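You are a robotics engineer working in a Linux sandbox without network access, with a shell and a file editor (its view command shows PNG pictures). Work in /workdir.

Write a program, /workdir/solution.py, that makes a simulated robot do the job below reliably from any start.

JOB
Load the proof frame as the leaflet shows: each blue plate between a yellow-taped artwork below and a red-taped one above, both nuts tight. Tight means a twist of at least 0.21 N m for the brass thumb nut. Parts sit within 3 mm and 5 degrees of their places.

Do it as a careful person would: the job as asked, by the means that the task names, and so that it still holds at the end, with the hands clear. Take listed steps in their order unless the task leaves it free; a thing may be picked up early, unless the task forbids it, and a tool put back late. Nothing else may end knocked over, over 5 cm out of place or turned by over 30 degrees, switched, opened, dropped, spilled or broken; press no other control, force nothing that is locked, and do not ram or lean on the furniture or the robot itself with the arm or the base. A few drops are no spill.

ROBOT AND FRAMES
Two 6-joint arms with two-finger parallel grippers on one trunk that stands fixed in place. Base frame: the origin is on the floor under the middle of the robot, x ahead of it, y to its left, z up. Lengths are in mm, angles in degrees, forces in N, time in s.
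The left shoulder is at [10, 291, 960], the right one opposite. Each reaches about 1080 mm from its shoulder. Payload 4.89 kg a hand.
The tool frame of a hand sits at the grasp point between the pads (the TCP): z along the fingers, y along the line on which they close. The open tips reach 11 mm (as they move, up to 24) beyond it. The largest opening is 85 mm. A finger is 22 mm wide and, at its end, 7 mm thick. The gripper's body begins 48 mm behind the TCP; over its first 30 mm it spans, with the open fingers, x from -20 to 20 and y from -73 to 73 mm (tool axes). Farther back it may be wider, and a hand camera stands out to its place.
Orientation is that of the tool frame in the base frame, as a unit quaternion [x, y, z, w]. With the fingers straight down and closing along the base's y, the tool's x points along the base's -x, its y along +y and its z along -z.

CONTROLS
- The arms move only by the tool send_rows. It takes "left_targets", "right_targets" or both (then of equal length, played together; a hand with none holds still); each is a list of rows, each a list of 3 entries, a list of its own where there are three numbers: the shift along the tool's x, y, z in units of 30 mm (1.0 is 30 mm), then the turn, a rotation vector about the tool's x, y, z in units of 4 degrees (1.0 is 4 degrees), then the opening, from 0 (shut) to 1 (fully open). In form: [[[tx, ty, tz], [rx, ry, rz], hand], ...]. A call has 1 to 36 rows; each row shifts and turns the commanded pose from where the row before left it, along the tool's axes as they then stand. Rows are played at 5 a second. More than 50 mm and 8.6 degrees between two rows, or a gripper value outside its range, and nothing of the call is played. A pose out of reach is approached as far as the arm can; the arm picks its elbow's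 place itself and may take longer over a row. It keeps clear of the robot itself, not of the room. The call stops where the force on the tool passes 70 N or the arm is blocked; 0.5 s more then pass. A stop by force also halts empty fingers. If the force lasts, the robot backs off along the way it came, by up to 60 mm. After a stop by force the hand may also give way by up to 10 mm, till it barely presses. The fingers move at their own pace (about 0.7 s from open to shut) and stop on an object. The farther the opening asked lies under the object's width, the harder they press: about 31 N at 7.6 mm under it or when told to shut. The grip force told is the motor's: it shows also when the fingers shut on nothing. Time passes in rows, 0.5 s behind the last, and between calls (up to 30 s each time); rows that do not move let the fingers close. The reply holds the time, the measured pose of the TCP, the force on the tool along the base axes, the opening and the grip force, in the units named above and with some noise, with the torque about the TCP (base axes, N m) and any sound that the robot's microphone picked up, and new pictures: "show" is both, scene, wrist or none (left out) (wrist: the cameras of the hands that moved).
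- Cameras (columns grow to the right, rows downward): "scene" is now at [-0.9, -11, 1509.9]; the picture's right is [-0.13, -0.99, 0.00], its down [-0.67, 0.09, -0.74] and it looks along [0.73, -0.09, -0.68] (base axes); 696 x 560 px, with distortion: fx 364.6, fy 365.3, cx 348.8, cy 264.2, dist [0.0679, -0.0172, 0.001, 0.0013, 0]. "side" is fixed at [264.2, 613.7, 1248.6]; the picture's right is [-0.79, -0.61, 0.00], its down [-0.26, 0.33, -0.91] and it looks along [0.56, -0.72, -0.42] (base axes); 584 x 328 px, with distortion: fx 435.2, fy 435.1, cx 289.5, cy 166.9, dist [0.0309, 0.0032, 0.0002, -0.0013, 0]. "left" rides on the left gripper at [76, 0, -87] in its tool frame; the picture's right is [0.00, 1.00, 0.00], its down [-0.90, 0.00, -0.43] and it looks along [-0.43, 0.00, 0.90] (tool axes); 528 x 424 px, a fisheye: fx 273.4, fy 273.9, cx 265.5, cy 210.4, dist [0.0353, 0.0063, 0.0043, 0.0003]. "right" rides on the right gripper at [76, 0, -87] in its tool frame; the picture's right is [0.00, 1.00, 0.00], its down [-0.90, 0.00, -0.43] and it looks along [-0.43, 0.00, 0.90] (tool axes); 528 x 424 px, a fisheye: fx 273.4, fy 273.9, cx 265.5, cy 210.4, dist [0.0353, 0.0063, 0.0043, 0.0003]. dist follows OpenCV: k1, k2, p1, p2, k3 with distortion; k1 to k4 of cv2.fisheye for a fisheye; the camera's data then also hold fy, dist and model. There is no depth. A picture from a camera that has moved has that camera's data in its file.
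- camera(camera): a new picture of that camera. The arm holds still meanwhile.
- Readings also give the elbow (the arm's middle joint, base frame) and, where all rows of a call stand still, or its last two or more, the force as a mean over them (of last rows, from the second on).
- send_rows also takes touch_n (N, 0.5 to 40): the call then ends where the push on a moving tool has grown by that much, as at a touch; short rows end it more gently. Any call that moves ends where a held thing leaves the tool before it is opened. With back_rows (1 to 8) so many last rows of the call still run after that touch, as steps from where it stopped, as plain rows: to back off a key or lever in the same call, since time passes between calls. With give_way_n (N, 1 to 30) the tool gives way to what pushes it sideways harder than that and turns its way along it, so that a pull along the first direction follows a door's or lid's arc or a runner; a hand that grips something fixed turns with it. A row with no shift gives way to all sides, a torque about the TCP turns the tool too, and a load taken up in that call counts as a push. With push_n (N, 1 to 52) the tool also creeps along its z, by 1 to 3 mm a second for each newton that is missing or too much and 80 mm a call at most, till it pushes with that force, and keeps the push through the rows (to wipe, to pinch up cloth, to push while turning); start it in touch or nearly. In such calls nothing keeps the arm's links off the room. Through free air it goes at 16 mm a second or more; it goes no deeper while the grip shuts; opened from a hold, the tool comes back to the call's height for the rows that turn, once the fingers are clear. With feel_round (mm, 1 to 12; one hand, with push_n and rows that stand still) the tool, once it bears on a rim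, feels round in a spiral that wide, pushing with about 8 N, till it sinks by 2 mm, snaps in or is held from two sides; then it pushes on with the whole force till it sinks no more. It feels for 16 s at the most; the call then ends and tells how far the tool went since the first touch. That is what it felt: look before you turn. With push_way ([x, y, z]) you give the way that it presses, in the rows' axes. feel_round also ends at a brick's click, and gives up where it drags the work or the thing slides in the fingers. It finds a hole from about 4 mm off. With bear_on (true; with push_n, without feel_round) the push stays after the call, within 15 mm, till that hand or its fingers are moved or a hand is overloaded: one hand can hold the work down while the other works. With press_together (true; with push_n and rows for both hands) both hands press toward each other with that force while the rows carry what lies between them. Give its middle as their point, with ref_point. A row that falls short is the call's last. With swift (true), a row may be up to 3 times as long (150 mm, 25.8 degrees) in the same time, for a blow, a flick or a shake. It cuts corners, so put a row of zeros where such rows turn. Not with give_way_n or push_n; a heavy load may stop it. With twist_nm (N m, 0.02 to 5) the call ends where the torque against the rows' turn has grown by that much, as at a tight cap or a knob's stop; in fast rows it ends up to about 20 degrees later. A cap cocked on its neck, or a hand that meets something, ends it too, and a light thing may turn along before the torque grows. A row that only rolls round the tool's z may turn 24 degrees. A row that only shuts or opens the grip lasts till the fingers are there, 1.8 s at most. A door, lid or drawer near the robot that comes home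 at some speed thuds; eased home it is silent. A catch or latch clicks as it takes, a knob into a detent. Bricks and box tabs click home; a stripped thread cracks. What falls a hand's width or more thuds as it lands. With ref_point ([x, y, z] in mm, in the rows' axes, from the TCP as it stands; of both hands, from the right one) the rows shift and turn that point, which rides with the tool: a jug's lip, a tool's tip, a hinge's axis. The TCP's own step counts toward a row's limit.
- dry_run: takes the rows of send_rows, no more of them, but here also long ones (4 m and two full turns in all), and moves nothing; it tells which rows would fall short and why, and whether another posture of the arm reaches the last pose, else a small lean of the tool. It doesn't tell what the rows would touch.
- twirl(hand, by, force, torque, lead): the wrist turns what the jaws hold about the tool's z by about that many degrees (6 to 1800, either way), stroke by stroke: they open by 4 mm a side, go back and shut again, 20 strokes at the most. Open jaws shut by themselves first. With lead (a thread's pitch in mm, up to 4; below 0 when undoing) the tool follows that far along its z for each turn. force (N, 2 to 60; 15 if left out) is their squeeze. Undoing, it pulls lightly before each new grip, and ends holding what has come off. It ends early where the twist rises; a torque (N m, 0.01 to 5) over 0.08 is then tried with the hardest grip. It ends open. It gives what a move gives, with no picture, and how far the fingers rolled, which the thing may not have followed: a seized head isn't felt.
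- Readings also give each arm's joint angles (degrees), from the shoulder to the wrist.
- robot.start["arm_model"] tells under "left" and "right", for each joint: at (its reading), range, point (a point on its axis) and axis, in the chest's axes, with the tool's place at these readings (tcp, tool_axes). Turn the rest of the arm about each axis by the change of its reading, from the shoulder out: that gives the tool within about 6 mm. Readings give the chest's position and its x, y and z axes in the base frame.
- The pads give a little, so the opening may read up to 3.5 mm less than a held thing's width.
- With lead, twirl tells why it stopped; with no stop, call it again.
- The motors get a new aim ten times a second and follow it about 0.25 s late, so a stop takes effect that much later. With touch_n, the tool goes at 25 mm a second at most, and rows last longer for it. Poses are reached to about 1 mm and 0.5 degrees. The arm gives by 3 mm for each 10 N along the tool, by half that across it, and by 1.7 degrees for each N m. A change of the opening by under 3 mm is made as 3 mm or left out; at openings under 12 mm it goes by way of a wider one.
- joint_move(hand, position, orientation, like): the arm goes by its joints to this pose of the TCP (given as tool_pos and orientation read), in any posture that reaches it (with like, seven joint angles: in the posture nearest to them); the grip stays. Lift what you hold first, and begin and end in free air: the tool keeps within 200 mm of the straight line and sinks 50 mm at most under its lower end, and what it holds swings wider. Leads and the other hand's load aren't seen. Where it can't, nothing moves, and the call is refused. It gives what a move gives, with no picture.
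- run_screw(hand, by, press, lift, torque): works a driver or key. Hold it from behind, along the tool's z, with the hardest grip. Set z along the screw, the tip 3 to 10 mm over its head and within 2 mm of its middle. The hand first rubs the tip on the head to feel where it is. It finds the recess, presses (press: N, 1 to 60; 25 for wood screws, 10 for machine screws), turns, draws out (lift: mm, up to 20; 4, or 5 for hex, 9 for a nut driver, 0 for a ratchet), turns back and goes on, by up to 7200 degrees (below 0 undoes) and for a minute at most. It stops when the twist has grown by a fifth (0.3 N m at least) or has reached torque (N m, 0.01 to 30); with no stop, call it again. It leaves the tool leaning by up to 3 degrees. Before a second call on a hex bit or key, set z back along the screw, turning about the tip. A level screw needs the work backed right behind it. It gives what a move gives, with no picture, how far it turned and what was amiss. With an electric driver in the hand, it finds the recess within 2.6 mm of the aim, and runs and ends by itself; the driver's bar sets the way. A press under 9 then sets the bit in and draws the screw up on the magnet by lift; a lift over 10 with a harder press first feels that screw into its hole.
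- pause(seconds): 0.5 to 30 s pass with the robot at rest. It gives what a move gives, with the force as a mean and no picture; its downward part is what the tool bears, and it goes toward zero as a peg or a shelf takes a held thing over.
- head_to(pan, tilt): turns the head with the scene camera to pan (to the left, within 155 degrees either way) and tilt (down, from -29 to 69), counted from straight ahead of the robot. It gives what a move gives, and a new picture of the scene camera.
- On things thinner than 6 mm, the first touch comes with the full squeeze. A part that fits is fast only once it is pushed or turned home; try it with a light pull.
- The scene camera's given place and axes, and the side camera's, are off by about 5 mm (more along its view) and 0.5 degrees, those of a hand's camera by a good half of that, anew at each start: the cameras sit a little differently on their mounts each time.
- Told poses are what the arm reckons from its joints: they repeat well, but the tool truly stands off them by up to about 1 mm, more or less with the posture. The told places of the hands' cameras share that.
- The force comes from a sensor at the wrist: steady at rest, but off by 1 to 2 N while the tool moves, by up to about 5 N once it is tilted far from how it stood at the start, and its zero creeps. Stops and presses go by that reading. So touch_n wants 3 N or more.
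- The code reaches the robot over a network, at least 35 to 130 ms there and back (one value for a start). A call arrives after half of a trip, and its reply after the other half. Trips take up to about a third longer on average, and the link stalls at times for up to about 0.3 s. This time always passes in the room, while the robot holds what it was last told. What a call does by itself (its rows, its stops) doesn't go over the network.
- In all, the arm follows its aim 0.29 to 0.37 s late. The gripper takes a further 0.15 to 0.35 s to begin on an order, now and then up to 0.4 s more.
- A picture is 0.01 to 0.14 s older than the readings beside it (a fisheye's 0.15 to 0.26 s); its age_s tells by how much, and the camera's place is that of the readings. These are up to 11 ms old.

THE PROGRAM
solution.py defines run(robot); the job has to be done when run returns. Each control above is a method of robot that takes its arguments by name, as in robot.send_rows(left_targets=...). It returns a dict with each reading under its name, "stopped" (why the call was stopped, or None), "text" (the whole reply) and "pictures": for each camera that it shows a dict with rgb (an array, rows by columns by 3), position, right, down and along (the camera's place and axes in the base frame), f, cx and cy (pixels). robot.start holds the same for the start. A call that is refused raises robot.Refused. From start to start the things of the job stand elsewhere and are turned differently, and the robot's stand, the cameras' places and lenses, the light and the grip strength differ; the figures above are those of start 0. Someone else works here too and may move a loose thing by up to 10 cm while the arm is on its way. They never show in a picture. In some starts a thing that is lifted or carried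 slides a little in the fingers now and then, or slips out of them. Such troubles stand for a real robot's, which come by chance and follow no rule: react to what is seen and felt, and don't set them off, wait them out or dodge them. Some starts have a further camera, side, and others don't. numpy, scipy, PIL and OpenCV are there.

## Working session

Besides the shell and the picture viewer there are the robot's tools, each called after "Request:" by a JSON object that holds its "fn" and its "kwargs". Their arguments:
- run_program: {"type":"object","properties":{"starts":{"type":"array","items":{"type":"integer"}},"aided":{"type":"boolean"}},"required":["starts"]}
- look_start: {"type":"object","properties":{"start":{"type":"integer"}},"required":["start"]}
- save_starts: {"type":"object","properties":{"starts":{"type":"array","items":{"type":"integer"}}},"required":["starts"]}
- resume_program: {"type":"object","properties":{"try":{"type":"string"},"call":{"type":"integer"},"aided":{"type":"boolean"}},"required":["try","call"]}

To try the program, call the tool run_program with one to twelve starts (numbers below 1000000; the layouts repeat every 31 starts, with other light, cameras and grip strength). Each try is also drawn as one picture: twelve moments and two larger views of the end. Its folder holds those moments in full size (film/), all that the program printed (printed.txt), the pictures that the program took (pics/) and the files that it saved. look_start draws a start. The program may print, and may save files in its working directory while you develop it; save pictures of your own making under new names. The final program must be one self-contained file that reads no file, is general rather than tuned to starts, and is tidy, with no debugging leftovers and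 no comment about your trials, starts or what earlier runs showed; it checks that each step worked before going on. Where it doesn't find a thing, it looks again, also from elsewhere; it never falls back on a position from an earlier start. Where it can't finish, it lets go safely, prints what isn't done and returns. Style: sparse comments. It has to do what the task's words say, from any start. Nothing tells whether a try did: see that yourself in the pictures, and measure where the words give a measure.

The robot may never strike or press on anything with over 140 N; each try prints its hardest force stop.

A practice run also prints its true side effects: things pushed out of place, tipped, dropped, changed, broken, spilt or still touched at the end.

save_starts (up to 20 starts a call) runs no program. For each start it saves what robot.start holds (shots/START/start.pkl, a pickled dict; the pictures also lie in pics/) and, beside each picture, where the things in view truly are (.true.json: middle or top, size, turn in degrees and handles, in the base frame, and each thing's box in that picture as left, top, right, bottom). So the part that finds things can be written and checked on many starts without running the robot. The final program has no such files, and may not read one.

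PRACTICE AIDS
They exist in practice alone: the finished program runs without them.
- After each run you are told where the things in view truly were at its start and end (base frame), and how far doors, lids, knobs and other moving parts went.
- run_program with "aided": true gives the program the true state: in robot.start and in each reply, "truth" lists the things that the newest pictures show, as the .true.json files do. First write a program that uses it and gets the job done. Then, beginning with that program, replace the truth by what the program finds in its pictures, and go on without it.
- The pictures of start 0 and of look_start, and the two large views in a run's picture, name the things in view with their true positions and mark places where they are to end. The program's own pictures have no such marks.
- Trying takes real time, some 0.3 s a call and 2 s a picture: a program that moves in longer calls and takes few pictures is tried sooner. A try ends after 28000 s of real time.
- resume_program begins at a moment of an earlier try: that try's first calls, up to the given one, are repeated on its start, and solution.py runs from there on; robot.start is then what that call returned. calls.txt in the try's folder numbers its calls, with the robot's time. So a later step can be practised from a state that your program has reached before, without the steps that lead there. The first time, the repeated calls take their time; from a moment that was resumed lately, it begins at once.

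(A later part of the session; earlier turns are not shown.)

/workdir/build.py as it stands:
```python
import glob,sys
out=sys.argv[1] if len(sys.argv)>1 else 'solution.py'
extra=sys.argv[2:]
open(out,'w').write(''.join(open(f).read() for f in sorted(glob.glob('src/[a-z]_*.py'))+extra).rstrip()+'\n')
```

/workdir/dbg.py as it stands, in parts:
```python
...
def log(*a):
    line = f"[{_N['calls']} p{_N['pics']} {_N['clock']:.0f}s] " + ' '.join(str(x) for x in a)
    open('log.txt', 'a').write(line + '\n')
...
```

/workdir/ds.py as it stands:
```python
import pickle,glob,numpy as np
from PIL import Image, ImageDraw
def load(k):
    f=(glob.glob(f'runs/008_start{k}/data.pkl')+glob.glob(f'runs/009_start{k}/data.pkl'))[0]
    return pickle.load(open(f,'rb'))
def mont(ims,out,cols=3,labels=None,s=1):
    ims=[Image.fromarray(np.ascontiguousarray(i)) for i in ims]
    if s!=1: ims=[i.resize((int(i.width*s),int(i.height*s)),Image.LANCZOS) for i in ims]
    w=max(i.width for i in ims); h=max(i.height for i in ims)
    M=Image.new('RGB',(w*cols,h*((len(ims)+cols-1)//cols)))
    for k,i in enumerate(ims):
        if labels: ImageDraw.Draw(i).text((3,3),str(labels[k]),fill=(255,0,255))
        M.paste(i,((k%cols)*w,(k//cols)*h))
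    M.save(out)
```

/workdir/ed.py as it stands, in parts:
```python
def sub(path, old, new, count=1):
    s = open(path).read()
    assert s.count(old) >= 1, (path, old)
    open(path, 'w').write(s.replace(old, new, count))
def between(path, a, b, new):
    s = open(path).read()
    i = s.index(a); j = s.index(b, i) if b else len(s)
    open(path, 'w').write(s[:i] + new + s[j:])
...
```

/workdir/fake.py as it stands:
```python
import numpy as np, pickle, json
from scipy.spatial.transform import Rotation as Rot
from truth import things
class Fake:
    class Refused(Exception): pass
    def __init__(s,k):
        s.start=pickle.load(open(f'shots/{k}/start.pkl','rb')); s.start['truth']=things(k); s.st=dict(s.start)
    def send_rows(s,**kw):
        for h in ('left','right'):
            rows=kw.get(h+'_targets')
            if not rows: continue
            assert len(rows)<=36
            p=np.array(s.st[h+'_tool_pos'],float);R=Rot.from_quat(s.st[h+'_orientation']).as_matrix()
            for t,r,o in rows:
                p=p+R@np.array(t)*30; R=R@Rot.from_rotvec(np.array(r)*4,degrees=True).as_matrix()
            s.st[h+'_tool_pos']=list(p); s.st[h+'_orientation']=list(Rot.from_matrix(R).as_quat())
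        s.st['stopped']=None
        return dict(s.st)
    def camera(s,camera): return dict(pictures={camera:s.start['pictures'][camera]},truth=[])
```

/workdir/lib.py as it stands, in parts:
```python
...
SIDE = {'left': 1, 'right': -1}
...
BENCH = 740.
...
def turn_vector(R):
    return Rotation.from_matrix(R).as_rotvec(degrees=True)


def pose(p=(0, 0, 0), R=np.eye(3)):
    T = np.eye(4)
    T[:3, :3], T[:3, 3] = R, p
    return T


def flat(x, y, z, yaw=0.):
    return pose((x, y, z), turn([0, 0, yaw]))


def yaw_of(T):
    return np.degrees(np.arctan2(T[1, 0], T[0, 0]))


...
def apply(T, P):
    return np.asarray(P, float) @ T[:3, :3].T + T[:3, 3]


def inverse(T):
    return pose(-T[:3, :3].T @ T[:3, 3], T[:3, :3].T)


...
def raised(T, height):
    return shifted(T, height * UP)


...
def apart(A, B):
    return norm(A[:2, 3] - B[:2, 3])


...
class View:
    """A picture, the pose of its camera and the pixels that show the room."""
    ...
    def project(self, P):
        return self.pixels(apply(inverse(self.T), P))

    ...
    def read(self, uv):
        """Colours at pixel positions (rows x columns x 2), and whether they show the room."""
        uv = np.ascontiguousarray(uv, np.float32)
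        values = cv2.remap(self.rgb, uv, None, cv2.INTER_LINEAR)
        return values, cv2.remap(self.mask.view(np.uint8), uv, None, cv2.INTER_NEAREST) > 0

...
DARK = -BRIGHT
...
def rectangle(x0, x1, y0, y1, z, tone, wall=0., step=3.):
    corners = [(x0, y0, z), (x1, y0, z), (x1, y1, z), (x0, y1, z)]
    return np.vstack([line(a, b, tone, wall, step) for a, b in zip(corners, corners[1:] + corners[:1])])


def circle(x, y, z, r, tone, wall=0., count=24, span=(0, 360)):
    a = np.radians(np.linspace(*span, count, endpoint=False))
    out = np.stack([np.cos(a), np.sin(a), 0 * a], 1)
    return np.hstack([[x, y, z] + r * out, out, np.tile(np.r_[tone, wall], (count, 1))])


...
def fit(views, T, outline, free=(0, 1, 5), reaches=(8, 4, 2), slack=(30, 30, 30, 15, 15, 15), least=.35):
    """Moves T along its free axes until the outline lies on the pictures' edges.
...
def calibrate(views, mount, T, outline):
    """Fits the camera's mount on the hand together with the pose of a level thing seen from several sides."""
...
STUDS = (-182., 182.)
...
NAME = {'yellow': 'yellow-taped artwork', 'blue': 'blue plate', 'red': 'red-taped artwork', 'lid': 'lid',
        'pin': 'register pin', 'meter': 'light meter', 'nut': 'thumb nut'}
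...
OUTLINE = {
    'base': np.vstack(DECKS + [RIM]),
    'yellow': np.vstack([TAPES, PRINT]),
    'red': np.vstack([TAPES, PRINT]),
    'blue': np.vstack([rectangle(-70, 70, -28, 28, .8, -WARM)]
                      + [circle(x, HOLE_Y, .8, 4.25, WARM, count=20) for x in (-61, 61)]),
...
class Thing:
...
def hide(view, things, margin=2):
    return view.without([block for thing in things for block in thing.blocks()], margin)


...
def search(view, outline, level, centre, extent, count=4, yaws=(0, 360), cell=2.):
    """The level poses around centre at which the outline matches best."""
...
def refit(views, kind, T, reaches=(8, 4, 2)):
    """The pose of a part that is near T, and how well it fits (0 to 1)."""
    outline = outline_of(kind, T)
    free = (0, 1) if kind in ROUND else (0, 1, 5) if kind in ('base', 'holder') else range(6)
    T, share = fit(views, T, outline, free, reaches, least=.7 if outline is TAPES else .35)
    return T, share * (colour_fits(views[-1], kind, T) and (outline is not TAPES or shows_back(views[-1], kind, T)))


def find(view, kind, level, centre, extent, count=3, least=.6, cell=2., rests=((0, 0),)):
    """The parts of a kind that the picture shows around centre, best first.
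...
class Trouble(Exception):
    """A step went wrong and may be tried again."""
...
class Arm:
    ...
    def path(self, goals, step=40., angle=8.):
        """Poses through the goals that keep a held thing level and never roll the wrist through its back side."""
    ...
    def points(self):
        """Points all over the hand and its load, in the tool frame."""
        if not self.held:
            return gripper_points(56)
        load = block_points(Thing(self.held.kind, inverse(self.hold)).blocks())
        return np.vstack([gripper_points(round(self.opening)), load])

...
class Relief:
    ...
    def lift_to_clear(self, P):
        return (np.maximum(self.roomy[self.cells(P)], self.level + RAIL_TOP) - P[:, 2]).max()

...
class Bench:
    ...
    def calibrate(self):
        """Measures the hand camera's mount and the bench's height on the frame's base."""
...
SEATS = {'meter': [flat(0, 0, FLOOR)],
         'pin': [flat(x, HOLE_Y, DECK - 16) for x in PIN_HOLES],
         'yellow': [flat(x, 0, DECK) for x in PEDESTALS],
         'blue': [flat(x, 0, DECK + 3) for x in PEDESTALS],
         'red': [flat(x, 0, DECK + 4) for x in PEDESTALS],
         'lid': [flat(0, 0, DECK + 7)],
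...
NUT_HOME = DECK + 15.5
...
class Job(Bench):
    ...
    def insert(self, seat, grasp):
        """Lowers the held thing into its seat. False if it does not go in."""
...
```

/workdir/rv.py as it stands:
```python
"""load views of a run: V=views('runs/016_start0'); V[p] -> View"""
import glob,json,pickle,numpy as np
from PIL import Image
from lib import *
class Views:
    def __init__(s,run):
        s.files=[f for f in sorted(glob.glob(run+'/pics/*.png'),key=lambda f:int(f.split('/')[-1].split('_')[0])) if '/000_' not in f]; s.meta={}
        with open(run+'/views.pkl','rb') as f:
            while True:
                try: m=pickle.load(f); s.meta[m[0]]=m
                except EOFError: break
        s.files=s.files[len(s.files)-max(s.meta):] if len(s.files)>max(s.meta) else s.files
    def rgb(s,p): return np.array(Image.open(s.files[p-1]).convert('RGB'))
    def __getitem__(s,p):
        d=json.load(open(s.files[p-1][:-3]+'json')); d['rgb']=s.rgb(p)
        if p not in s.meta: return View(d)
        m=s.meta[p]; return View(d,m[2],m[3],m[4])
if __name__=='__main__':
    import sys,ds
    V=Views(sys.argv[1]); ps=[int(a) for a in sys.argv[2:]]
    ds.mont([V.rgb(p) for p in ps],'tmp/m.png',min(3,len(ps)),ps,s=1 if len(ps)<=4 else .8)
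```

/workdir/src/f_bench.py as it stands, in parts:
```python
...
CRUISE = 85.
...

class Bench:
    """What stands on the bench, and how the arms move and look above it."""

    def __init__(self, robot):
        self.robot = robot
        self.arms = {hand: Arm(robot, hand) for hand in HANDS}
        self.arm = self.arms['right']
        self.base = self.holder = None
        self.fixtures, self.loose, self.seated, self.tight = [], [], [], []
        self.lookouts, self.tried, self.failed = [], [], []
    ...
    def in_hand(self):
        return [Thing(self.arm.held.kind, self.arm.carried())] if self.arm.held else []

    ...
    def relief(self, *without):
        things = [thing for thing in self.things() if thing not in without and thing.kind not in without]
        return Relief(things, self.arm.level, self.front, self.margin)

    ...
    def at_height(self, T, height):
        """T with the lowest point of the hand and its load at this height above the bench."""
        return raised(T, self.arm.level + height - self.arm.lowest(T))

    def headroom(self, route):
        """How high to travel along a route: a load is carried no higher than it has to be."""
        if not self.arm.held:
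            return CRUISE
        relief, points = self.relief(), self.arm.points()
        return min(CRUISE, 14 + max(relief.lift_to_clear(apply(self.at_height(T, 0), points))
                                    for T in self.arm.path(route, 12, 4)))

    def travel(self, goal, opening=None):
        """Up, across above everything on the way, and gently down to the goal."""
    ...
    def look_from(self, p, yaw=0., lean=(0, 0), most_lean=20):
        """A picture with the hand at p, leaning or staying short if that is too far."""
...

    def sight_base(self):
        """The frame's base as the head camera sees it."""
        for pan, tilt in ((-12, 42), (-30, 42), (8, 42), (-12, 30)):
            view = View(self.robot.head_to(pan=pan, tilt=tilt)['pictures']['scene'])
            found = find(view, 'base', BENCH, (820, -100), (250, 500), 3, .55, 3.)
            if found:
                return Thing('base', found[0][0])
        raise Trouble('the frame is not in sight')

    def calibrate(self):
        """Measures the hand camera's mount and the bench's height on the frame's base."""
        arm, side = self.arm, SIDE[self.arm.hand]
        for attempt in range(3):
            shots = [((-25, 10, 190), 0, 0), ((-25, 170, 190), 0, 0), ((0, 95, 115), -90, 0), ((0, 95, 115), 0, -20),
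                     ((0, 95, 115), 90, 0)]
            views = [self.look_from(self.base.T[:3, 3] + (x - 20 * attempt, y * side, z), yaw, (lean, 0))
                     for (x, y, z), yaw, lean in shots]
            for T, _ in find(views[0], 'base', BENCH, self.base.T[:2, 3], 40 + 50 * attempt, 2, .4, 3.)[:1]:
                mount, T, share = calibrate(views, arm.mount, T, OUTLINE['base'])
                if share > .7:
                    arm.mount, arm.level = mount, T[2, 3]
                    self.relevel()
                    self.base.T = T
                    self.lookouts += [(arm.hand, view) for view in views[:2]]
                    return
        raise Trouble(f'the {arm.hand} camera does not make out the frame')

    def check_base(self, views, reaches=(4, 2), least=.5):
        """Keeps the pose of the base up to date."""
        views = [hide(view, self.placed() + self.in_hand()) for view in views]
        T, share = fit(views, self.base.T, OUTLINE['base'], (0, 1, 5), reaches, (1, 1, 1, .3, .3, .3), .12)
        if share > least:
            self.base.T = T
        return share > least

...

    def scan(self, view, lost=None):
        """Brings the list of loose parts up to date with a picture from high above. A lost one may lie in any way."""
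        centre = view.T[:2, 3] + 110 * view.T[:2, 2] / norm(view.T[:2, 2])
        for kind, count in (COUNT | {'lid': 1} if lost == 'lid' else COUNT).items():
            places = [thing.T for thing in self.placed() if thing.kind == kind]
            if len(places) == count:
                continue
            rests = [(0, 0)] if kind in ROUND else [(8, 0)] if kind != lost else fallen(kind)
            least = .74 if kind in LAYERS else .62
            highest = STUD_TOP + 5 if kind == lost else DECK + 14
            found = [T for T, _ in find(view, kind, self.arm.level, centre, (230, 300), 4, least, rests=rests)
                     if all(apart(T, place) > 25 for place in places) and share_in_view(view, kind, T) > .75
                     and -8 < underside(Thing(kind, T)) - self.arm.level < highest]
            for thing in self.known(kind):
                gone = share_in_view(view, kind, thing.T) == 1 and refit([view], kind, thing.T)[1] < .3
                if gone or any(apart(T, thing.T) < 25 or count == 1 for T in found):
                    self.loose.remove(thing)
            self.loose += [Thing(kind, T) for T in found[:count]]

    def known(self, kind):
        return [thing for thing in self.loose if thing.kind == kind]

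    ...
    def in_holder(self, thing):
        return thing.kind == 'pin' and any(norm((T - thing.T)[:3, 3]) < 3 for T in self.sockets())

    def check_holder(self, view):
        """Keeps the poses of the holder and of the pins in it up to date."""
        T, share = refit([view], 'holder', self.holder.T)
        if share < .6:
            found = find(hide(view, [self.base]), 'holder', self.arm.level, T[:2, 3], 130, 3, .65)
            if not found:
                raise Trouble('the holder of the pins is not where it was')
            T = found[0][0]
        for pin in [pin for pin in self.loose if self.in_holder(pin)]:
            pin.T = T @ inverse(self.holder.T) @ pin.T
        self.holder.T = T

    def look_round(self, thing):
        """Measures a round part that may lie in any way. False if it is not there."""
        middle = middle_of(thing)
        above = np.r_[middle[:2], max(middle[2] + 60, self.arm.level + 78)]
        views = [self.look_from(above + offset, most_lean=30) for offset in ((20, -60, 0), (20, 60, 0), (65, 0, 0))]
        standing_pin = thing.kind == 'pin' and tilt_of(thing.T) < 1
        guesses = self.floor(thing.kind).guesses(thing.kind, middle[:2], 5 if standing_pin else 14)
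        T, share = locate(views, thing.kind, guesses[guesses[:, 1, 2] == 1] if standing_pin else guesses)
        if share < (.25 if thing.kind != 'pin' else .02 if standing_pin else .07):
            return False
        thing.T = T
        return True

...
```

View /workdir/tmp/m.png

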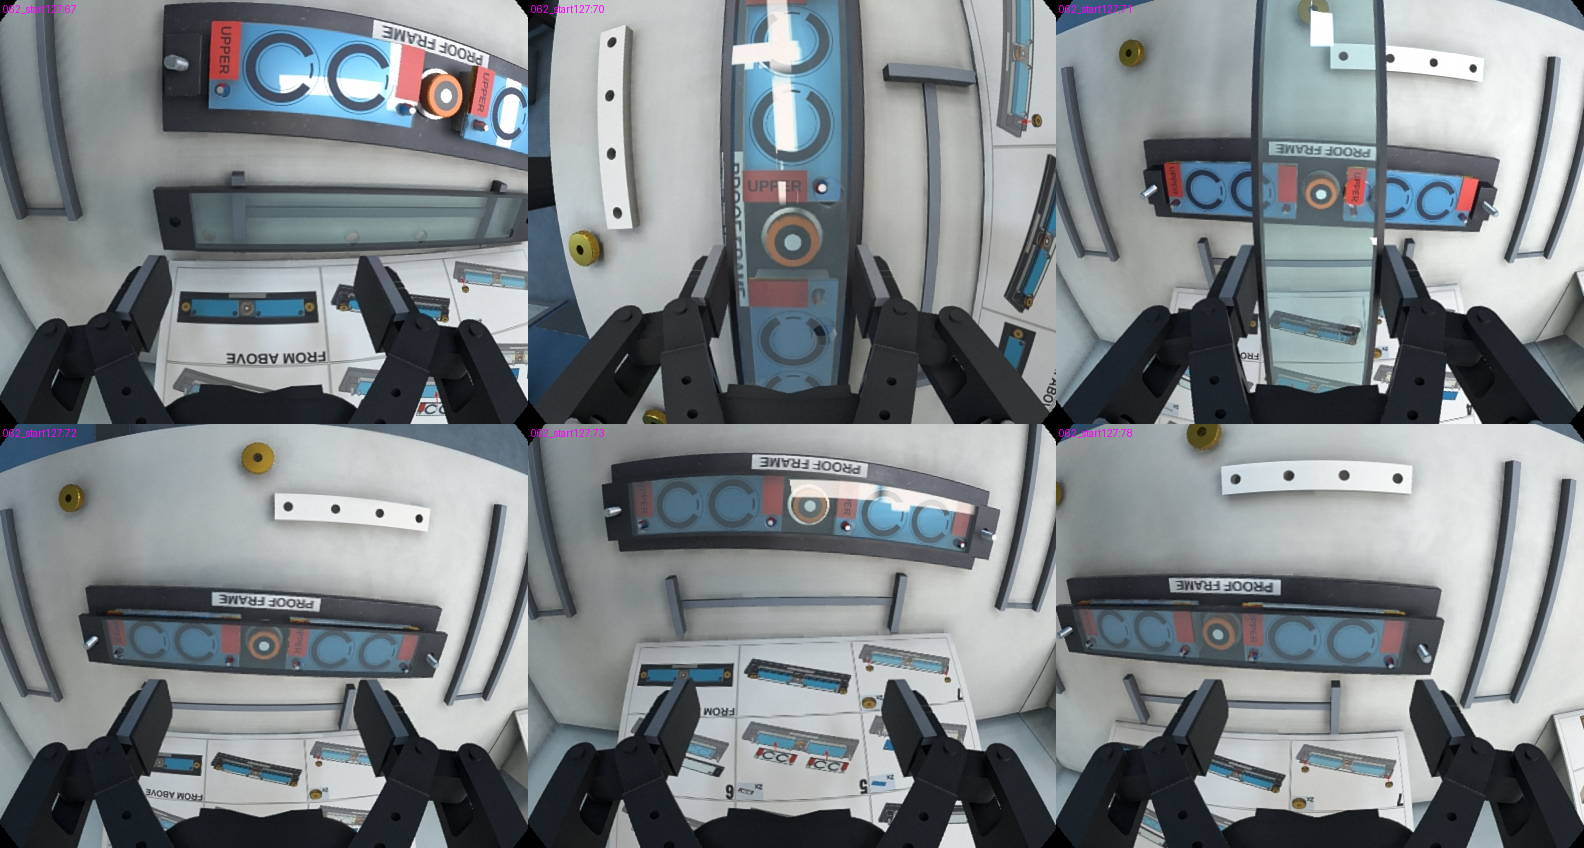

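```bash
cd /workdir && python build.py lib.py && cat tmp/st.py; cat > tmp/a1.py <<'E'
import sys; sys.path.insert(0,'.')
from rv import *
np.set_printoptions(precision=1,suppress=True)
V=Views('runs/062_start127')
B=flat(832.2,-79.5,739.6,-93.3)
seated=[Thing(k,B@s) for k in SEATS if k not in('nut',) for s in SEATS[k]]
for p in (67,68,71,72,73,74,75,76,77,78,79,80,83,85,87,88,89,90):
    v=V[p]
    things=[t for t in seated if t.kind!='lid' or 71<p<81]
    m=V.meta[p]
    if m[5]: things.append(Thing(m[5],m[2]@inverse(m[6])))
    T,s=fit([hide(v,things)],B,OUTLINE['base'],(0,1,5),(8,4,2),(10,10,10,3,3,3),.12)
    L,sl=fit([v],B@SEATS['lid'][0],OUTLINE['lid'],(0,1,2,4,5))
    print(p,(inverse(B)@T)[:3,3],round(yaw_of(T),1),round(s,2),'lid',(inverse(B@SEATS['lid'][0])@L)[:3,3],round(yaw_of(L),1),round(sl,2))
E
python tmp/a1.py
```

```text
import sys; sys.path.insert(0,'.')
from lib import *
import pickle
from fake import Fake
def restore(folder, call):
    with open(f'/workdir/runs/{folder}/states.pkl','rb') as f:
        st=pickle.load(f)
        while st['call']!=call: st=pickle.load(f)
    j=Job(Fake(0))
    for h,a in j.arms.items(): a.mount,a.level,a.asked=st['arms'][h]
    j.arm=j.arms[st['hand']]; j.base=Thing('base',st['base'])
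    j.fixtures,j.loose=([Thing(*t) for t in st[k]] for k in ('fixtures','loose'))
    j.holder=[t for t in j.fixtures if t.kind=='holder'][0]
    j.seated,j.tight,j.wall,j.front=st['seated'],st['tight'],st['wall'],st['front']
    return j
67 [ 0.1 -0.2  0. ] -93.2 1.0 lid [ 5.1 -0.6 -1.5] -95.7 0.19
68 [-0.2  0.3  0. ] -93.3 0.87 lid [ 8.4  0.5 10.6] -92.9 0.2
71 [ 0.5 -0.1  0. ] -93.2 0.89 lid [ -5.7   8.8 -12.1] -94.5 0.46
72 [-0.1 -0.1  0. ] -93.2 1.0 lid [-2.4 -0.2  0.2] -93.2 0.76
73 [0.3 0.3 0. ] -93.3 1.0 lid [-3.2  0.1  0.4] -93.0 0.42
74 [0.5 0.7 0. ] -93.2 1.0 lid [-2.2  0.8  0.4] -93.2 0.54
75 [ 0.7 -0.3  0. ] -93.2 1.0 lid [ 4.3 -3.9 18.9] -92.6 0.55
76 [ 0.8 -0.3  0. ] -93.3 1.0 lid [ 3.  -3.6  9.3] -92.9 0.69
77 [0.  0.2 0. ] -93.3 1.0 lid [-1.3 -0.   0.7] -93.1 0.76
78 [0.2 0.8 0. ] -93.2 1.0 lid [-1.1  0.7  0.4] -93.0 0.8
79 [-0.  -0.1  0. ] -93.4 0.99 lid [-0.9 -0.3  4.4] -93.1 0.42
80 [ 0.1 -0.1  0. ] -93.3 0.97 lid [ 6.4  0.2 -0.1] -93.1 0.42
83 [0.2 0.1 0. ] -93.2 0.89 lid [ 4.7  6.6 -7.6] -91.4 0.42
85 [0.5 0.2 0. ] -93.2 0.89 lid [ -5.5   8.9 -11.9] -94.4 0.45
87 [ 0.3 -0.   0. ] -93.2 0.88 lid [ -5.1   8.9 -12. ] -94.4 0.47
88 [-3.9  0.7  0. ] -92.8 0.15 lid [ 18.7  -0.4 -18.5] -92.4 0.16
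89 [-3.2  1.1  0. ] -93.0 0.1 lid [ 11.5  -2.2 -13.1] -93.9 0.17
90 [-4.4  1.7  0. ] -93.2 0.17 lid [17.1 -0.3  8.9] -91.0 0.13
```

```bash
cd /workdir && cat > tmp/a2.py <<'E'
import sys; sys.path.insert(0,'.')
from rv import *
import ds
np.set_printoptions(precision=1,suppress=True)
V=Views('runs/062_start127')
ims=[]
for p in (82,84,86,88,105,110):
    v=V[p]; im=V.rgb(p).copy()
    B=flat(841.4,-93.8,739.6,-96.4) if p>=88 else flat(832.2,-79.5,739.6,-93.3)
    for u in v.project(apply(B,OUTLINE['base'][:,:3])): cv2.circle(im,tuple(int(round(a)) for a in u),0,(255,255,0),-1)
    m=V.meta[p]
    if m[5]:
        for u in v.project(apply(m[2]@inverse(m[6]),OUTLINE['lid'][:,:3])): cv2.circle(im,tuple(int(round(a)) for a in u),1,(255,0,0),-1)
        L,s=fit([v],m[2]@inverse(m[6]),OUTLINE['lid'],(1,2,3,4,5),(16,8,4,2)); d=m[6]@inverse(m[2])@L
        print(p,d[:3,3],turn_vector(d[:3,:3]),s)
    ims.append(im)
ds.mont(ims,'tmp/m.png',3,[82,84,86,88,105,110],s=1)
E
python tmp/a2.py
```

```text
82 [ 0.  -0.8  7.4] [15.9  0.1  0. ] 0.45382794001578536
84 [ 0.   0.6 12.4] [-27.2  -0.4  -0.4] 0.2999210734017364
86 [-0.   0.2 14.2] [-29.6  -0.   -0. ] 0.31176006314127863
105 [-0.  -0.1 -0.1] [-0.1  0.1 -0.1] 0.4262036306235202
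```

View /workdir/tmp/m.png

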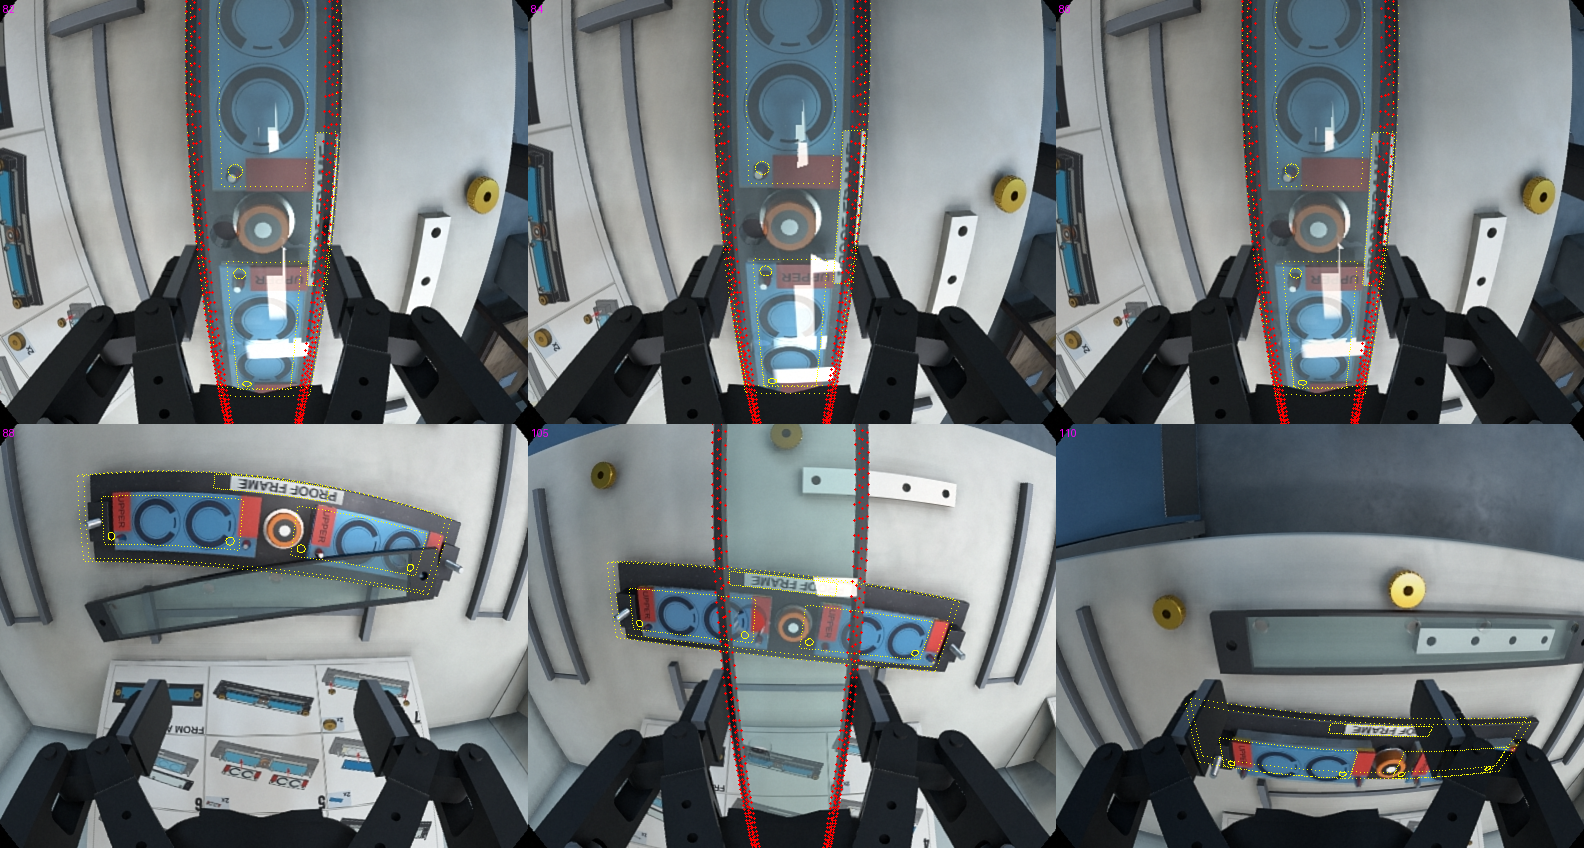

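```bash
cd /workdir && cat > tmp/a3.py <<'E'
import sys; sys.path.insert(0,'.')
from rv import *
np.set_printoptions(precision=2,suppress=True)
V=Views('runs/062_start127')
for p in list(range(69,72))+list(range(81,88))+list(range(100,110))+list(range(112,119))+list(range(130,137)):
    m=V.meta[p]
    if m[5]!='lid': continue
    v=V[p]
    L,s=fit([v],m[2]@inverse(m[6]),OUTLINE['lid'],(2,4),(8,4,2)); d=m[6]@inverse(m[2])@L
    print(p,d[:3,3],turn_vector(d[:3,:3]),round(s,2))
E
python tmp/a3.py
```

```text
69 [ 0.    0.   -0.54] [-0.   -0.84  0.  ] 0.34
70 [0.   0.   6.57] [-0.  -1.9  0. ] 0.13
71 [ 0.    0.   -0.63] [-0.   -0.78  0.  ] 0.32
81 [ 0.   -0.    4.63] [ 0.    1.46 -0.  ] 0.19
82 [0.   0.   0.51] [-0.   -0.29  0.  ] 0.24
83 [ 0.    0.   -1.15] [0.   0.72 0.  ] 0.33
84 [0.   0.   2.72] [ 0.   0.6 -0. ] 0.21
85 [-0.   -0.   -2.52] [0.   2.25 0.  ] 0.49
86 [-0.    0.    1.11] [ 0.    0.11 -0.  ] 0.15
87 [ 0.  -0.  -2.6] [-0.   -0.28  0.  ] 0.53
100 [-0.    0.   -0.16] [ 0.   -0.29 -0.  ] 0.39
103 [ 0.   -0.    0.33] [ 0.  -0.4  0. ] 0.32
104 [-0.   -0.    0.31] [-0.   -0.39 -0.  ] 0.29
105 [-0.   -0.   -0.38] [-0.    0.45 -0.  ] 0.32
106 [ 0.   -0.    0.37] [-0.   -0.58  0.  ] 0.2
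107 [-0.    0.   -0.35] [-0.   -1.22 -0.  ] 0.4
108 [-0.    0.    0.44] [-0.   -0.81 -0.  ] 0.21
109 [-0.    0.   -0.12] [-0.   -1.39 -0.  ] 0.43
112 [-0.   -0.   -1.98] [-0.    0.28  0.  ] 0.53
113 [ 0.    0.   -0.87] [ 0.   -0.72 -0.  ] 0.15
114 [ 0.  -0.  -1.9] [-0.    0.35 -0.  ] 0.45
115 [-0.    0.   -1.04] [-0.   -1.12  0.  ] 0.22
116 [ 0.    0.   -1.59] [ 0.  -1.4  0. ] 0.49
117 [ 0.  -0.  -5.5] [0.   0.92 0.  ] 0.24
118 [ 0.    0.   -5.54] [-0.    0.97  0.  ] 0.52
130 [-0.    0.   -1.66] [-0.   -0.08 -0.  ] 0.53
131 [-0.    0.   -1.38] [0.   0.08 0.  ] 0.22
132 [-0.   -0.   -1.53] [ 0.    0.03 -0.  ] 0.47
133 [-0.    0.   -1.46] [ 0.   -1.08 -0.  ] 0.21
134 [-0.   -0.   -1.33] [ 0.   -0.97 -0.  ] 0.47
135 [-0.   -0.   -5.62] [0.   1.25 0.  ] 0.26
136 [-0.   -0.   -7.28] [ 0.    0.47 -0.  ] 0.52
```

```bash
cd /workdir && cat > tmp/a4.py <<'E'
import glob,re,collections,numpy as np
H=[];F=[];L=collections.defaultdict(list)
for f in sorted(glob.glob('runs/0[2-6]*/log.txt')):
    lines=open(f).read().split('\n')
    for i,l in enumerate(lines):
        m=re.search(r'p(\d+) .*refit holder.* ([\d.]+)$',l)
        if m: H.append((float(m[2]),f.split('/')[1],int(m[1])))
        m=re.search(r'p(\d+) .*find holder.*? s([\d.]+)',l)
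        if m: F.append((float(m[2]),f.split('/')[1],int(m[1])))
        m=re.search(r'p(\d+) .*lies_right (\w+) (\w+) \[(.*)\]',l)
        if m:
            e=np.array(m[4].split(),float); s=re.search(r'refit.* ([\d.]+)$',lines[i-1])
            L[m[2]].append((m[3],round(np.hypot(*e[:2]),1),e[2],float(s[1]) if s else -1,f.split('/')[1],int(m[1])))
print(len(H),sorted(H)[:3],[h for h in sorted(H) if '125' not in h[1]][:12]);print(len(F),sorted(F)[:10])
for k,v in L.items():
    if k=='pin': continue
    print(k,len(v),'false',[x[1:] for x in v if x[0]=='False'][:6]); t=[x for x in v if x[0]=='True']
    print('   xy',sorted(x[1] for x in t)[-6:],'z',sorted(x[2] for x in t)[-4:],'share',sorted(x[3] for x in t)[:8])
E
python tmp/a4.py
```

```text
341 [(0.48, '062_start125', 21), (0.49, '062_start125', 43), (0.51, '062_start125', 25)] [(0.75, '034_start13', 21), (0.88, '034_start13', 25), (0.89, '024_start1', 24), (0.91, '033_start1', 21), (0.91, '059_start100', 21), (0.92, '027_start9', 3), (0.93, '034_start0', 25), (0.93, '059_start104', 21), (0.93, '062_start132', 21), (0.93, '062_start135', 25), (0.93, '062_start139', 21), (0.94, '033_start10', 31)]
58 [(0.79, '024_start1', 7), (0.81, '062_start125', 7), (0.91, '033_start1', 7), (0.91, '055_start72', 7), (0.93, '059_start108', 7), (0.95, '024_start5', 7), (0.95, '059_start102', 7), (0.95, '062_start137', 7), (0.96, '022_start4', 7), (0.96, '022_start9', 7)]
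meter 58 false []
   xy [np.float64(1.0), np.float64(1.0), np.float64(1.0), np.float64(1.1), np.float64(1.1), np.float64(1.2)] z [np.float64(0.0), np.float64(0.0), np.float64(0.0), np.float64(0.0)] share [0.56, 0.68, 0.7, 0.71, 0.72, 0.74, 0.74, 0.74]
yellow 102 false [(np.float64(0.2), np.float64(0.5), 0.43, '022_start11', 39), (np.float64(0.9), np.float64(10.6), 0.93, '034_start13', 85), (np.float64(1.0), np.float64(11.3), 1.0, '034_start13', 92), (np.float64(0.4), np.float64(10.8), 0.95, '034_start13', 99)]
   xy [np.float64(1.0), np.float64(1.0), np.float64(1.1), np.float64(1.1), np.float64(1.2), np.float64(1.3)] z [np.float64(0.5), np.float64(0.6), np.float64(0.6), np.float64(0.7)] share [0.9, 0.91, 0.92, 0.95, 0.96, 0.98, 0.98, 0.98]
blue 92 false []
   xy [np.float64(1.0), np.float64(1.1), np.float64(1.1), np.float64(1.1), np.float64(1.1), np.float64(1.2)] z [np.float64(1.4), np.float64(1.7), np.float64(1.7), np.float64(2.2)] share [0.74, 0.75, 0.76, 0.77, 0.77, 0.77, 0.77, 0.78]
red 89 false []
   xy [np.float64(0.9), np.float64(0.9), np.float64(0.9), np.float64(0.9), np.float64(1.0), np.float64(1.1)] z [np.float64(0.6), np.float64(0.6), np.float64(0.7), np.float64(0.7)] share [0.92, 0.93, 0.93, 0.93, 0.93, 0.93, 0.93, 0.93]
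lid 41 false [(np.float64(2.8), np.float64(0.2), -1, '062_start127', 72), (np.float64(5.7), np.float64(0.1), -1, '062_start127', 148)]
   xy [np.float64(1.4), np.float64(1.5), np.float64(1.5), np.float64(1.6), np.float64(1.9), np.float64(2.4)] z [np.float64(0.3), np.float64(0.3), np.float64(0.4), np.float64(0.4)] share [-1, -1, -1, -1, -1, -1, -1, -1]
nut 74 false []
   xy [np.float64(1.0), np.float64(1.0), np.float64(1.1), np.float64(1.2), np.float64(1.5), np.float64(1.5)] z [np.float64(0.0), np.float64(0.0), np.float64(0.0), np.float64(0.0)] share [0.7, 0.7, 0.7, 0.7, 0.72, 0.72, 0.74, 0.74]
```

```bash
cd /workdir && cat > tmp/a5.py <<'E'
import sys; sys.path.insert(0,'.')
from rv import *
import lib,re,os
np.set_printoptions(precision=1,suppress=True)
old=OUTLINE['holder']
new=np.vstack([old,rectangle(-79.8,79.8,-12.45,12.45,.3,DARK,-12)])
for run in ['062_start125','024_start1','033_start1','034_start13','055_start72','059_start108','062_start132','059_start100','062_start130']:
    if not os.path.exists(f'runs/{run}/views.pkl'): continue
    V=Views('runs/'+run); log=open(f'runs/{run}/log.txt').read()
    b=re.search(r'calibrated right.*base \[(.*?)\] y(\S+)',log); B=flat(*np.array(b[1].split(),float),float(b[2]))
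    out=[]
    for o in (old,new):
        OUTLINE['holder']=o
        f=find(hide(V[7],[Thing('base',B)]),'holder',B[2,3],B[:2,3],260,3,.2)
        r=[(T[:2,3],round(s,2)) for T,s in f[:3]]
        ps=[int(p) for p in re.findall(r'p(\d+) .*refit holder',log)][:4]
        r+=[(lambda a:(a[0][:2,3],round(a[1],2)))(refit([V[p]],'holder',f[0][0])) for p in ps]
        print(run,' '.join(f'{a}{b}' for a,b in r))
E
python tmp/a5.py
```

```text
062_start125 [700.4 -41.5]0.81 [700.6 -86.6]0.61 [700.4   3.4]0.55 [699.5 -41.2]0.48 [699.9 -41.3]0.56 [699.7 -41. ]0.51 [699.6 -41.1]0.51
062_start125 [700.5 -41.5]0.54 [ 934.9 -156.5]0.51 [699.6 -41.2]0.57 [700.3 -41.3]0.71 [700.1 -41. ]0.59 [700. -41.]0.66
024_start1 [699.6 -39.6]0.79 [699.7 -84.7]0.62 [699.5   5.3]0.55 [699.  -39.2]0.95 [699.4 -39.4]0.89 [699.4 -39.3]0.98 [699.5 -39.6]1.0
024_start1 [699.8 -39.6]0.53 [ 934.2 -134.3]0.5 [1063.1 -155.7]0.43 [699.  -39.2]0.92 [699.3 -39.4]0.75 [699.4 -39.3]0.8 [699.6 -39.6]0.88
033_start1 [699.5 -39.6]0.91 [699.3   5.4]0.66 [699.6 -84.7]0.63 [699.2 -39.5]0.91 [699.5 -39.6]1.0 [699.2 -39.3]0.95 [699.4 -39.9]0.96
033_start1 [699.5 -39.6]0.6 [ 933.9 -149.2]0.52 [ 933.7 -107.4]0.49 [699.2 -39.5]0.91 [699.5 -39.6]0.97 [699.2 -39.3]0.91 [699.3 -39.9]0.95
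034_start13 [700.7 -40.9]0.97 [700.8   4.1]0.68 [700.7 -85.9]0.66 [699.8 -40.3]0.75 [700.  -40.1]0.87 [700.1 -40.4]0.98 [700.  -40.6]0.99
034_start13 [700.9 -41. ]0.94 [933.8 -93.3]0.53 [1060.  -141.8]0.41 [699.9 -40.3]0.78 [699.9 -40.1]0.8 [700.1 -40.4]0.8 [700.1 -40.6]0.81
055_start72 [699.9 -40.4]0.91 [700.  -85.4]0.69 [699.9   4.6]0.63 [700.  -39.5]0.95 [700.3 -40. ]0.94 [700.2 -39.8]0.97 [700.1 -40. ]1.0
055_start72 [700.1 -40.5]0.9 [ 933.7 -110.8]0.55 [1055.5 -147. ]0.46 [700.  -39.5]0.86 [700.3 -40. ]0.9 [700.2 -39.8]0.93 [700.1 -40. ]0.95
059_start108 [ 700. -140.]0.93 [ 700. -185.]0.7 [700. -95.]0.63 [ 699.9 -140.1]0.95 [ 700.  -140.2]0.95 [ 700. -140.]0.98 [ 700.3 -140.3]0.99
059_start108 [ 700.1 -140.1]0.65 [ 934.  -195.6]0.5 [ 934.1 -262.7]0.5 [ 699.9 -140.1]0.73 [ 700.  -140.2]0.91 [ 700.1 -140. ]0.94 [ 700.3 -140.3]0.8
062_start132 [700.9 -39.5]0.98 [701.    5.5]0.78 [700.8 -84.6]0.64 [700.3 -40. ]0.93 [700.  -39.7]1.0 [700.  -39.9]0.95 [699.9 -40. ]0.98
062_start132 [701.1 -39.6]0.8 [701.2   5.5]0.61 [1062.7 -153.4]0.42 [700.3 -40. ]0.92 [700.  -39.7]0.98 [700.  -39.9]0.88 [699.9 -40. ]0.83
059_start100 [700.7 -40.9]0.98 [700.8   4.2]0.64 [700.7 -85.8]0.63 [700.1 -40.6]0.91 [700.  -40.3]0.95 [700.2 -40.6]1.0 [700.  -40.5]0.98
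059_start100 [700.8 -41. ]0.69 [ 934.1 -134.8]0.52 [1058.8 -141.5]0.39 [700.  -40.6]0.84 [699.9 -40.3]0.83 [700.1 -40.6]0.94 [700.  -40.5]0.87
062_start130 [750.  -90.1]1.0 [ 750.  -135.1]0.69 [749.9 -45.1]0.63 [749.7 -90.3]0.97 [749.7 -90. ]0.95 [749.8 -89.9]0.98 [749.7 -90.1]0.99
062_start130 [750.1 -90.2]0.96 [ 983.3 -192.2]0.54 [1111.6 -184.8]0.44 [749.7 -90.3]0.92 [749.7 -90. ]0.92 [749.8 -89.9]0.98 [749.7 -90.1]0.87
```

```bash
cd /workdir && cat > tmp/a6.py <<'E'
import glob,re,collections,numpy as np
S=[];bf=collections.Counter();tot=collections.Counter();LS=collections.defaultdict(list)
for f in sorted(glob.glob('runs/0[2-6]*/log.txt')):
    if not re.search('022|024|033|034|055|059|062',f) or '062_start127' in f: continue
    lines=open(f).read().split('\n'); held=None; last=None
    for i,l in enumerate(lines):
        m=re.search(r'^\[3 p1.*find base.*? s([\d.]+)',l)
        if m: S.append(float(m[1]))
        m=re.search(r'took (\w+)',l)
        if m: held=m[1]; tot[held]+=1
        if '==' in l: held=None
        if 'base False' in l: bf[held]+=1
        m=re.search(r'p(\d+) .*refit (\w+) .* ([\d.]+)$',l)
        if m and i+1<len(lines) and ' plan '+m[2] in lines[i+1]: LS[m[2]].append((float(m[3]),f.split('/')[1][:12],int(m[1])))
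print('sight',sorted(S)[:8],len(S)); print(bf,tot)
for k,v in LS.items(): print(k,len(v),sorted(v)[:5])
E
python tmp/a6.py
cat > tmp/a7.py <<'E'
import sys; sys.path.insert(0,'.')
from rv import *
import re,os,pickle
np.set_printoptions(precision=1,suppress=True)
res=[]
for run in sorted(glob.glob('runs/0[56][259]_*')):
    if not os.path.exists(run+'/views.pkl'): continue
    log=open(run+'/log.txt').read()
    if 'calibrated' not in log: continue
    V=Views(run); out=[]
    for m in re.finditer(r'p(\d+) \S+ calibrated (\w+) \[.*?\] base \[(.*?)\] y(\S+)',log):
        B=flat(*np.array(m[3].split(),float),float(m[4])); p=int(m[1]); vs=[V[q] for q in range(p-4,p+1)]
        out.append(round(calibrate(vs,V.meta[p][3],B,OUTLINE['base'])[2],2))
    nut=[]
    for m in re.finditer(r'p(\d+) \S+ +base \w+ \[(.*?)\] y(\S+).*\n.*nut gap',log):
        B=flat(*np.array(m[2].split(),float),float(m[3])); v=V[int(m[1])]
        H=min((B@flat(x,0,NUT_HOME) for x in STUDS),key=lambda T:apart(T,v.tool))
        nut.append(round(fit([v],raised(H,4),OUTLINE['nut'],(2,))[1],2))
    print(run[5:],*out,'nut',*nut)
E
python tmp/a7.py
```

```text
sight [0.59, 0.61, 0.7, 0.71, 0.73, 0.75, 0.8, 0.81] 53
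Counter({'lid': 26, 'yellow': 2, 'red': 2, 'blue': 1, None: 1}) Counter({'pin': 237, 'yellow': 107, 'blue': 90, 'red': 90, 'nut': 84, 'meter': 54, 'lid': 37})
meter 58 [(0.96, '033_start8', 17), (0.96, '034_start15', 17), (0.96, '055_start69', 17), (0.96, '059_start100', 17), (0.96, '059_start106', 17)]
yellow 108 [(0.68, '022_start11', 36), (0.93, '034_start13', 57), (0.93, '034_start13', 89), (0.93, '034_start13', 101), (0.94, '034_start13', 87)]
blue 93 [(0.88, '034_start0', 48), (0.89, '034_start0', 51), (0.89, '059_start96', 45), (0.92, '055_start72', 45), (0.92, '062_start139', 48)]
red 93 [(0.96, '034_start15', 66), (0.98, '062_start131', 59), (0.99, '022_start4', 50), (0.99, '034_start14', 73), (0.99, '055_start65', 60)]
lid 39 [(0.68, '024_start10', 58), (0.73, '055_start69', 104), (0.75, '062_start137', 62), (0.77, '022_start7', 65), (0.77, '055_start72', 64)]
nut 88 [(0.75, '022_start7', 70), (0.75, '024_start10', 63), (0.78, '024_start9', 69), (0.82, '022_start4', 64), (0.82, '059_start100', 94)]
055_start63 0.91 0.91 nut 0.72 0.6 0.73 0.59
055_start65 0.98 0.98 nut 0.83 0.48 0.86 0.51
055_start69 0.97 0.98 nut 0.83 0.5 0.79 0.5
055_start72 0.98 0.98 nut 0.79 0.58 0.71 0.44
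055_start74 0.98 0.99 nut 0.67 0.47 0.78 0.53
055_start76 0.99 0.99 nut 0.86 0.54 0.9 0.58
059_start100 0.97 0.97 nut 0.76 0.55 0.78 0.48
059_start101 0.98 0.98 nut
059_start102 0.98 0.99 nut 0.8 0.48 0.82 0.46
059_start104 0.98 0.98 nut
059_start106 0.98 0.99 nut
059_start108 0.91 0.9 nut
059_start93 0.98 0.98 nut 0.79 0.5 0.85 0.46
059_start95 0.98 0.99 nut
059_start96 0.97 0.99 nut 0.83 0.48 0.73 0.58
059_start97 0.97 0.97 nut
059_start98 0.98 0.99 nut 0.73 0.62 0.82 0.46
059_start99 0.98 0.99 nut 0.68 0.52 0.8 0.44
062_start124 0.99 0.98 nut 0.79 0.54 0.85 0.5
062_start125 0.78 0.9 nut
062_start126 0.97 0.98 nut 0.68 0.52 0.74 0.52
062_start127 0.98 0.99 nut
062_start128 0.99 0.99 nut 0.67 0.55 0.71 0.47
062_start129 0.98 0.99 nut 0.75 0.6 0.85 0.52
062_start130 0.98 0.99 nut 0.78 0.46 0.78 0.48
062_start131 0.99 0.98 nut 0.7 0.48 0.78 0.56
062_start132 0.98 0.99 nut 0.68 0.48 0.72 0.42
062_start135 0.99 0.98 nut 0.79 0.55 0.84 0.53
062_start137 0.95 0.98 nut 0.76 0.5 0.84 0.48
062_start139 0.91 0.9 nut 0.73 0.5 0.73 0.5
```

```bash
cd /workdir && cat ed.py && cat > tmp/e1.py <<'E'
import sys; sys.path.insert(0,'.')
from ed import *
sub(F,'''        relief, points = self.relief(), self.arm.points()
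        return min(CRUISE, 14 + max(relief.lift_to_clear(apply(self.at_height(T, 0), points))
                                    for T in self.arm.path(route, 12, 4)))
''','''        relief, points = self.relief(), self.arm.points()
        clearance = 26 if self.arm.held.kind == 'lid' else 14
        return min(CRUISE, clearance + max(relief.lift_to_clear(apply(self.at_height(T, 0), points))
                                           for T in self.arm.path(route, 12, 4)))
''')
sub(F,'''    def sight_base(self):
        """The frame's base as the head camera sees it."""
        for pan, tilt in ((-12, 42), (-30, 42), (8, 42), (-12, 30)):
            view = View(self.robot.head_to(pan=pan, tilt=tilt)['pictures']['scene'])
            found = find(view, 'base', BENCH, (820, -100), (250, 500), 3, .55, 3.)
            if found:
                return Thing('base', found[0][0])
        raise Trouble('the frame is not in sight')
''','''    def sight_base(self):
        """The frame's base as the head camera sees it."""
        views = (View(self.robot.head_to(pan=pan, tilt=tilt)['pictures']['scene'])
                 for pan, tilt in ((-12, 42), (-30, 42), (8, 42), (-12, 30)))
        finds = (find(view, 'base', BENCH, (820, -100), (250, 500), 3, .35, 3.) for view in views)
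        return Thing('base', best_find(finds, .55, 'the frame'))
''')
sub(F,'''class Bench:
''','''def best_find(finds, good, name):
    """The best pose that a series of looks finds. The series ends with the first good fit."""
    best, most = None, 0
    for found in finds:
        best, most = max([(best, most)] + found, key=lambda f: f[1])
        if most > good:
            break
    if best is None:
        raise Trouble(f'{name} is not in sight')
    return best


class Bench:
''')
sub(F,'''                if share > .7:
                    arm.mount''','''                if share > .7 - .1 * attempt:
                    arm.mount''')
between(F,'    def check_base(self','    def scan(self','''    def fit_base(self, views, T, reaches=(4, 2)):
        over = [Thing(kind, T @ seat) for kind, seat in self.seated] + self.in_hand() + self.known('lid')
        views = [hide(view, over) for view in views]
        return fit(views, T, OUTLINE['base'], (0, 1, 5), reaches, (1, 1, 1, .3, .3, .3), .12)

    def check_base(self, views):
        """Keeps the pose of the base up to date. False if it does not show where it was."""
        T, share = self.fit_base(views, self.base.T)
        if share > .5:
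            self.base.T = T
        return share > .5

    def base_in(self, view):
        """The poses at which a picture may show the base. Its long edges also fit a little way off."""
        last = self.base.T
        fits = [self.fit_base([view], last)]
        if fits[0][1] < .85:
            for T, _ in find(view, 'base', self.arm.level, last[:2, 3], 130, 4, .25, 3.):
                T = T @ flat(0, 0, 0, 180 * (T[:3, 0] @ last[:3, 0] < 0))
                fits += [self.fit_base([view], T @ pose((x, 0, 0)), (8, 4, 2)) for x in (-12, 0, 12)]
        return [(T, share) for T, share in fits if share > .5]

    def find_base(self):
        offsets = (-25, 0, 200), (-60, 80 * SIDE[self.arm.hand], 260), (-110, 0, 150)
        finds = (self.base_in(self.look_from(self.base.T[:3, 3] + offset)) for offset in offsets)
        self.base.T = best_find(finds, .75, 'the frame')

''')
between(F,'    def check_holder(self','    def look_round(self','''    def find_near_base(self, kind, height, offset, extent, good):
        """The pose of the lid or of the holder, at a height above the bench and about this offset from the base."""
        p = self.base.T[:3, 3]
        views = (hide(self.look_from(p + place), [self.base])
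                 for place in ((0, 0, 190), (-60, 50, 230), (30, -40, 170), (-90, 90, 150)))
        finds = (find(view, kind, self.arm.level + height, p[:2] + offset, extent, 4, good - .2) for view in views)
        return best_find(finds, good, f'the {NAME[kind]}')

    def check_holder(self, view):
        """Keeps the poses of the holder and of the pins in it up to date."""
        T, share = refit([view], 'holder', self.holder.T)
        if share < .7:
            found = self.find_near_base('holder', 0, (0, 0), 260, .75)
            T = T if apart(T, found) < 2.5 else found
        for pin in [pin for pin in self.loose if self.in_holder(pin)]:
            pin.T = T @ inverse(self.holder.T) @ pin.T
        self.holder.T = T

''')
E
grep -n "def survey_middle" -A26 src/f_bench.py | head -5; grep -h "find lid" runs/0[2356][2459]_*/log.txt | grep -E "^\[1[0-9] p" | sed -E "s/.*'\[([^]]*)\] y([^ ]*) t([^ ]*) s([0-9.]*)'.*/\4/" | sort | head -8 | tr '\n' ' '; grep -h "find lid" runs/0[2356][2459]_*/log.txt | grep -E "^\[1[0-9] p" | grep -E "', '" | head -5
```

```text
def sub(path, old, new, count=1):
    s = open(path).read()
    assert s.count(old) >= 1, (path, old)
    open(path, 'w').write(s.replace(old, new, count))
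def between(path, a, b, new):
    s = open(path).read()
    i = s.index(a); j = s.index(b, i) if b else len(s)
    open(path, 'w').write(s[:i] + new + s[j:])
A, B, C, D, E, F, G = ('src/' + n + '.py' for n in ('a_geom', 'b_view', 'c_parts', 'd_arm', 'e_plan', 'f_bench', 'g_job'))
229:    def survey_middle(self):
230-        """Finds the lid on its stand and the holder of the pins."""
231-        for offset in ((0, 0, 190), (-60, 50, 230), (30, -40, 170), (-90, 90, 200), (-20, 60, 260)):
232-            view = self.look_from(self.base.T[:3, 3] + offset)
233-            self.scan(view)
0.55 0.56 0.56 0.57 0.61 0.64 0.65 0.66 [15 p7 30s]   find lid ['[ 940.1 -249.   754.8] y90.1 t0.0 s0.97', '[ 940.1 -222.9  754.8] y90.1 t0.0 s0.80', '[ 940.2 -262.8  754.8] y90.1 t0.0 s0.78', '[ 940.4 -342.3  754.8] y90.2 t0.0 s0.72']
[15 p7 31s]   find lid ['[ 941.2 -250.3  754.3] y89.9 t0.0 s0.94', '[ 941.3 -221.5  754.3] y89.9 t0.0 s0.70', '[ 941.3 -183.1  754.3] y89.9 t0.0 s0.61']
[15 p7 30s]   find lid ['[ 940.  -149.5  753.4] y89.8 t0.0 s0.75', '[ 940.1 -108.9  753.4] y89.8 t0.0 s0.55']
[15 p7 30s]   find lid ['[ 940.2 -149.1  753.2] y90.0 t0.0 s0.95', '[ 940.2 -133.   753.2] y90.0 t0.0 s0.75', '[ 940.3 -181.5  753.2] y90.0 t0.0 s0.71', '[ 940.2 -100.   753.2] y90.0 t0.0 s0.65']
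[15 p7 31s]   find lid ['[ 940.2 -151.1  753.9] y89.9 t0.0 s0.97', '[ 940.3 -109.   753.9] y89.9 t0.0 s0.75', '[940.4 -94.2 753.9] y89.9 t0.0 s0.70']
```

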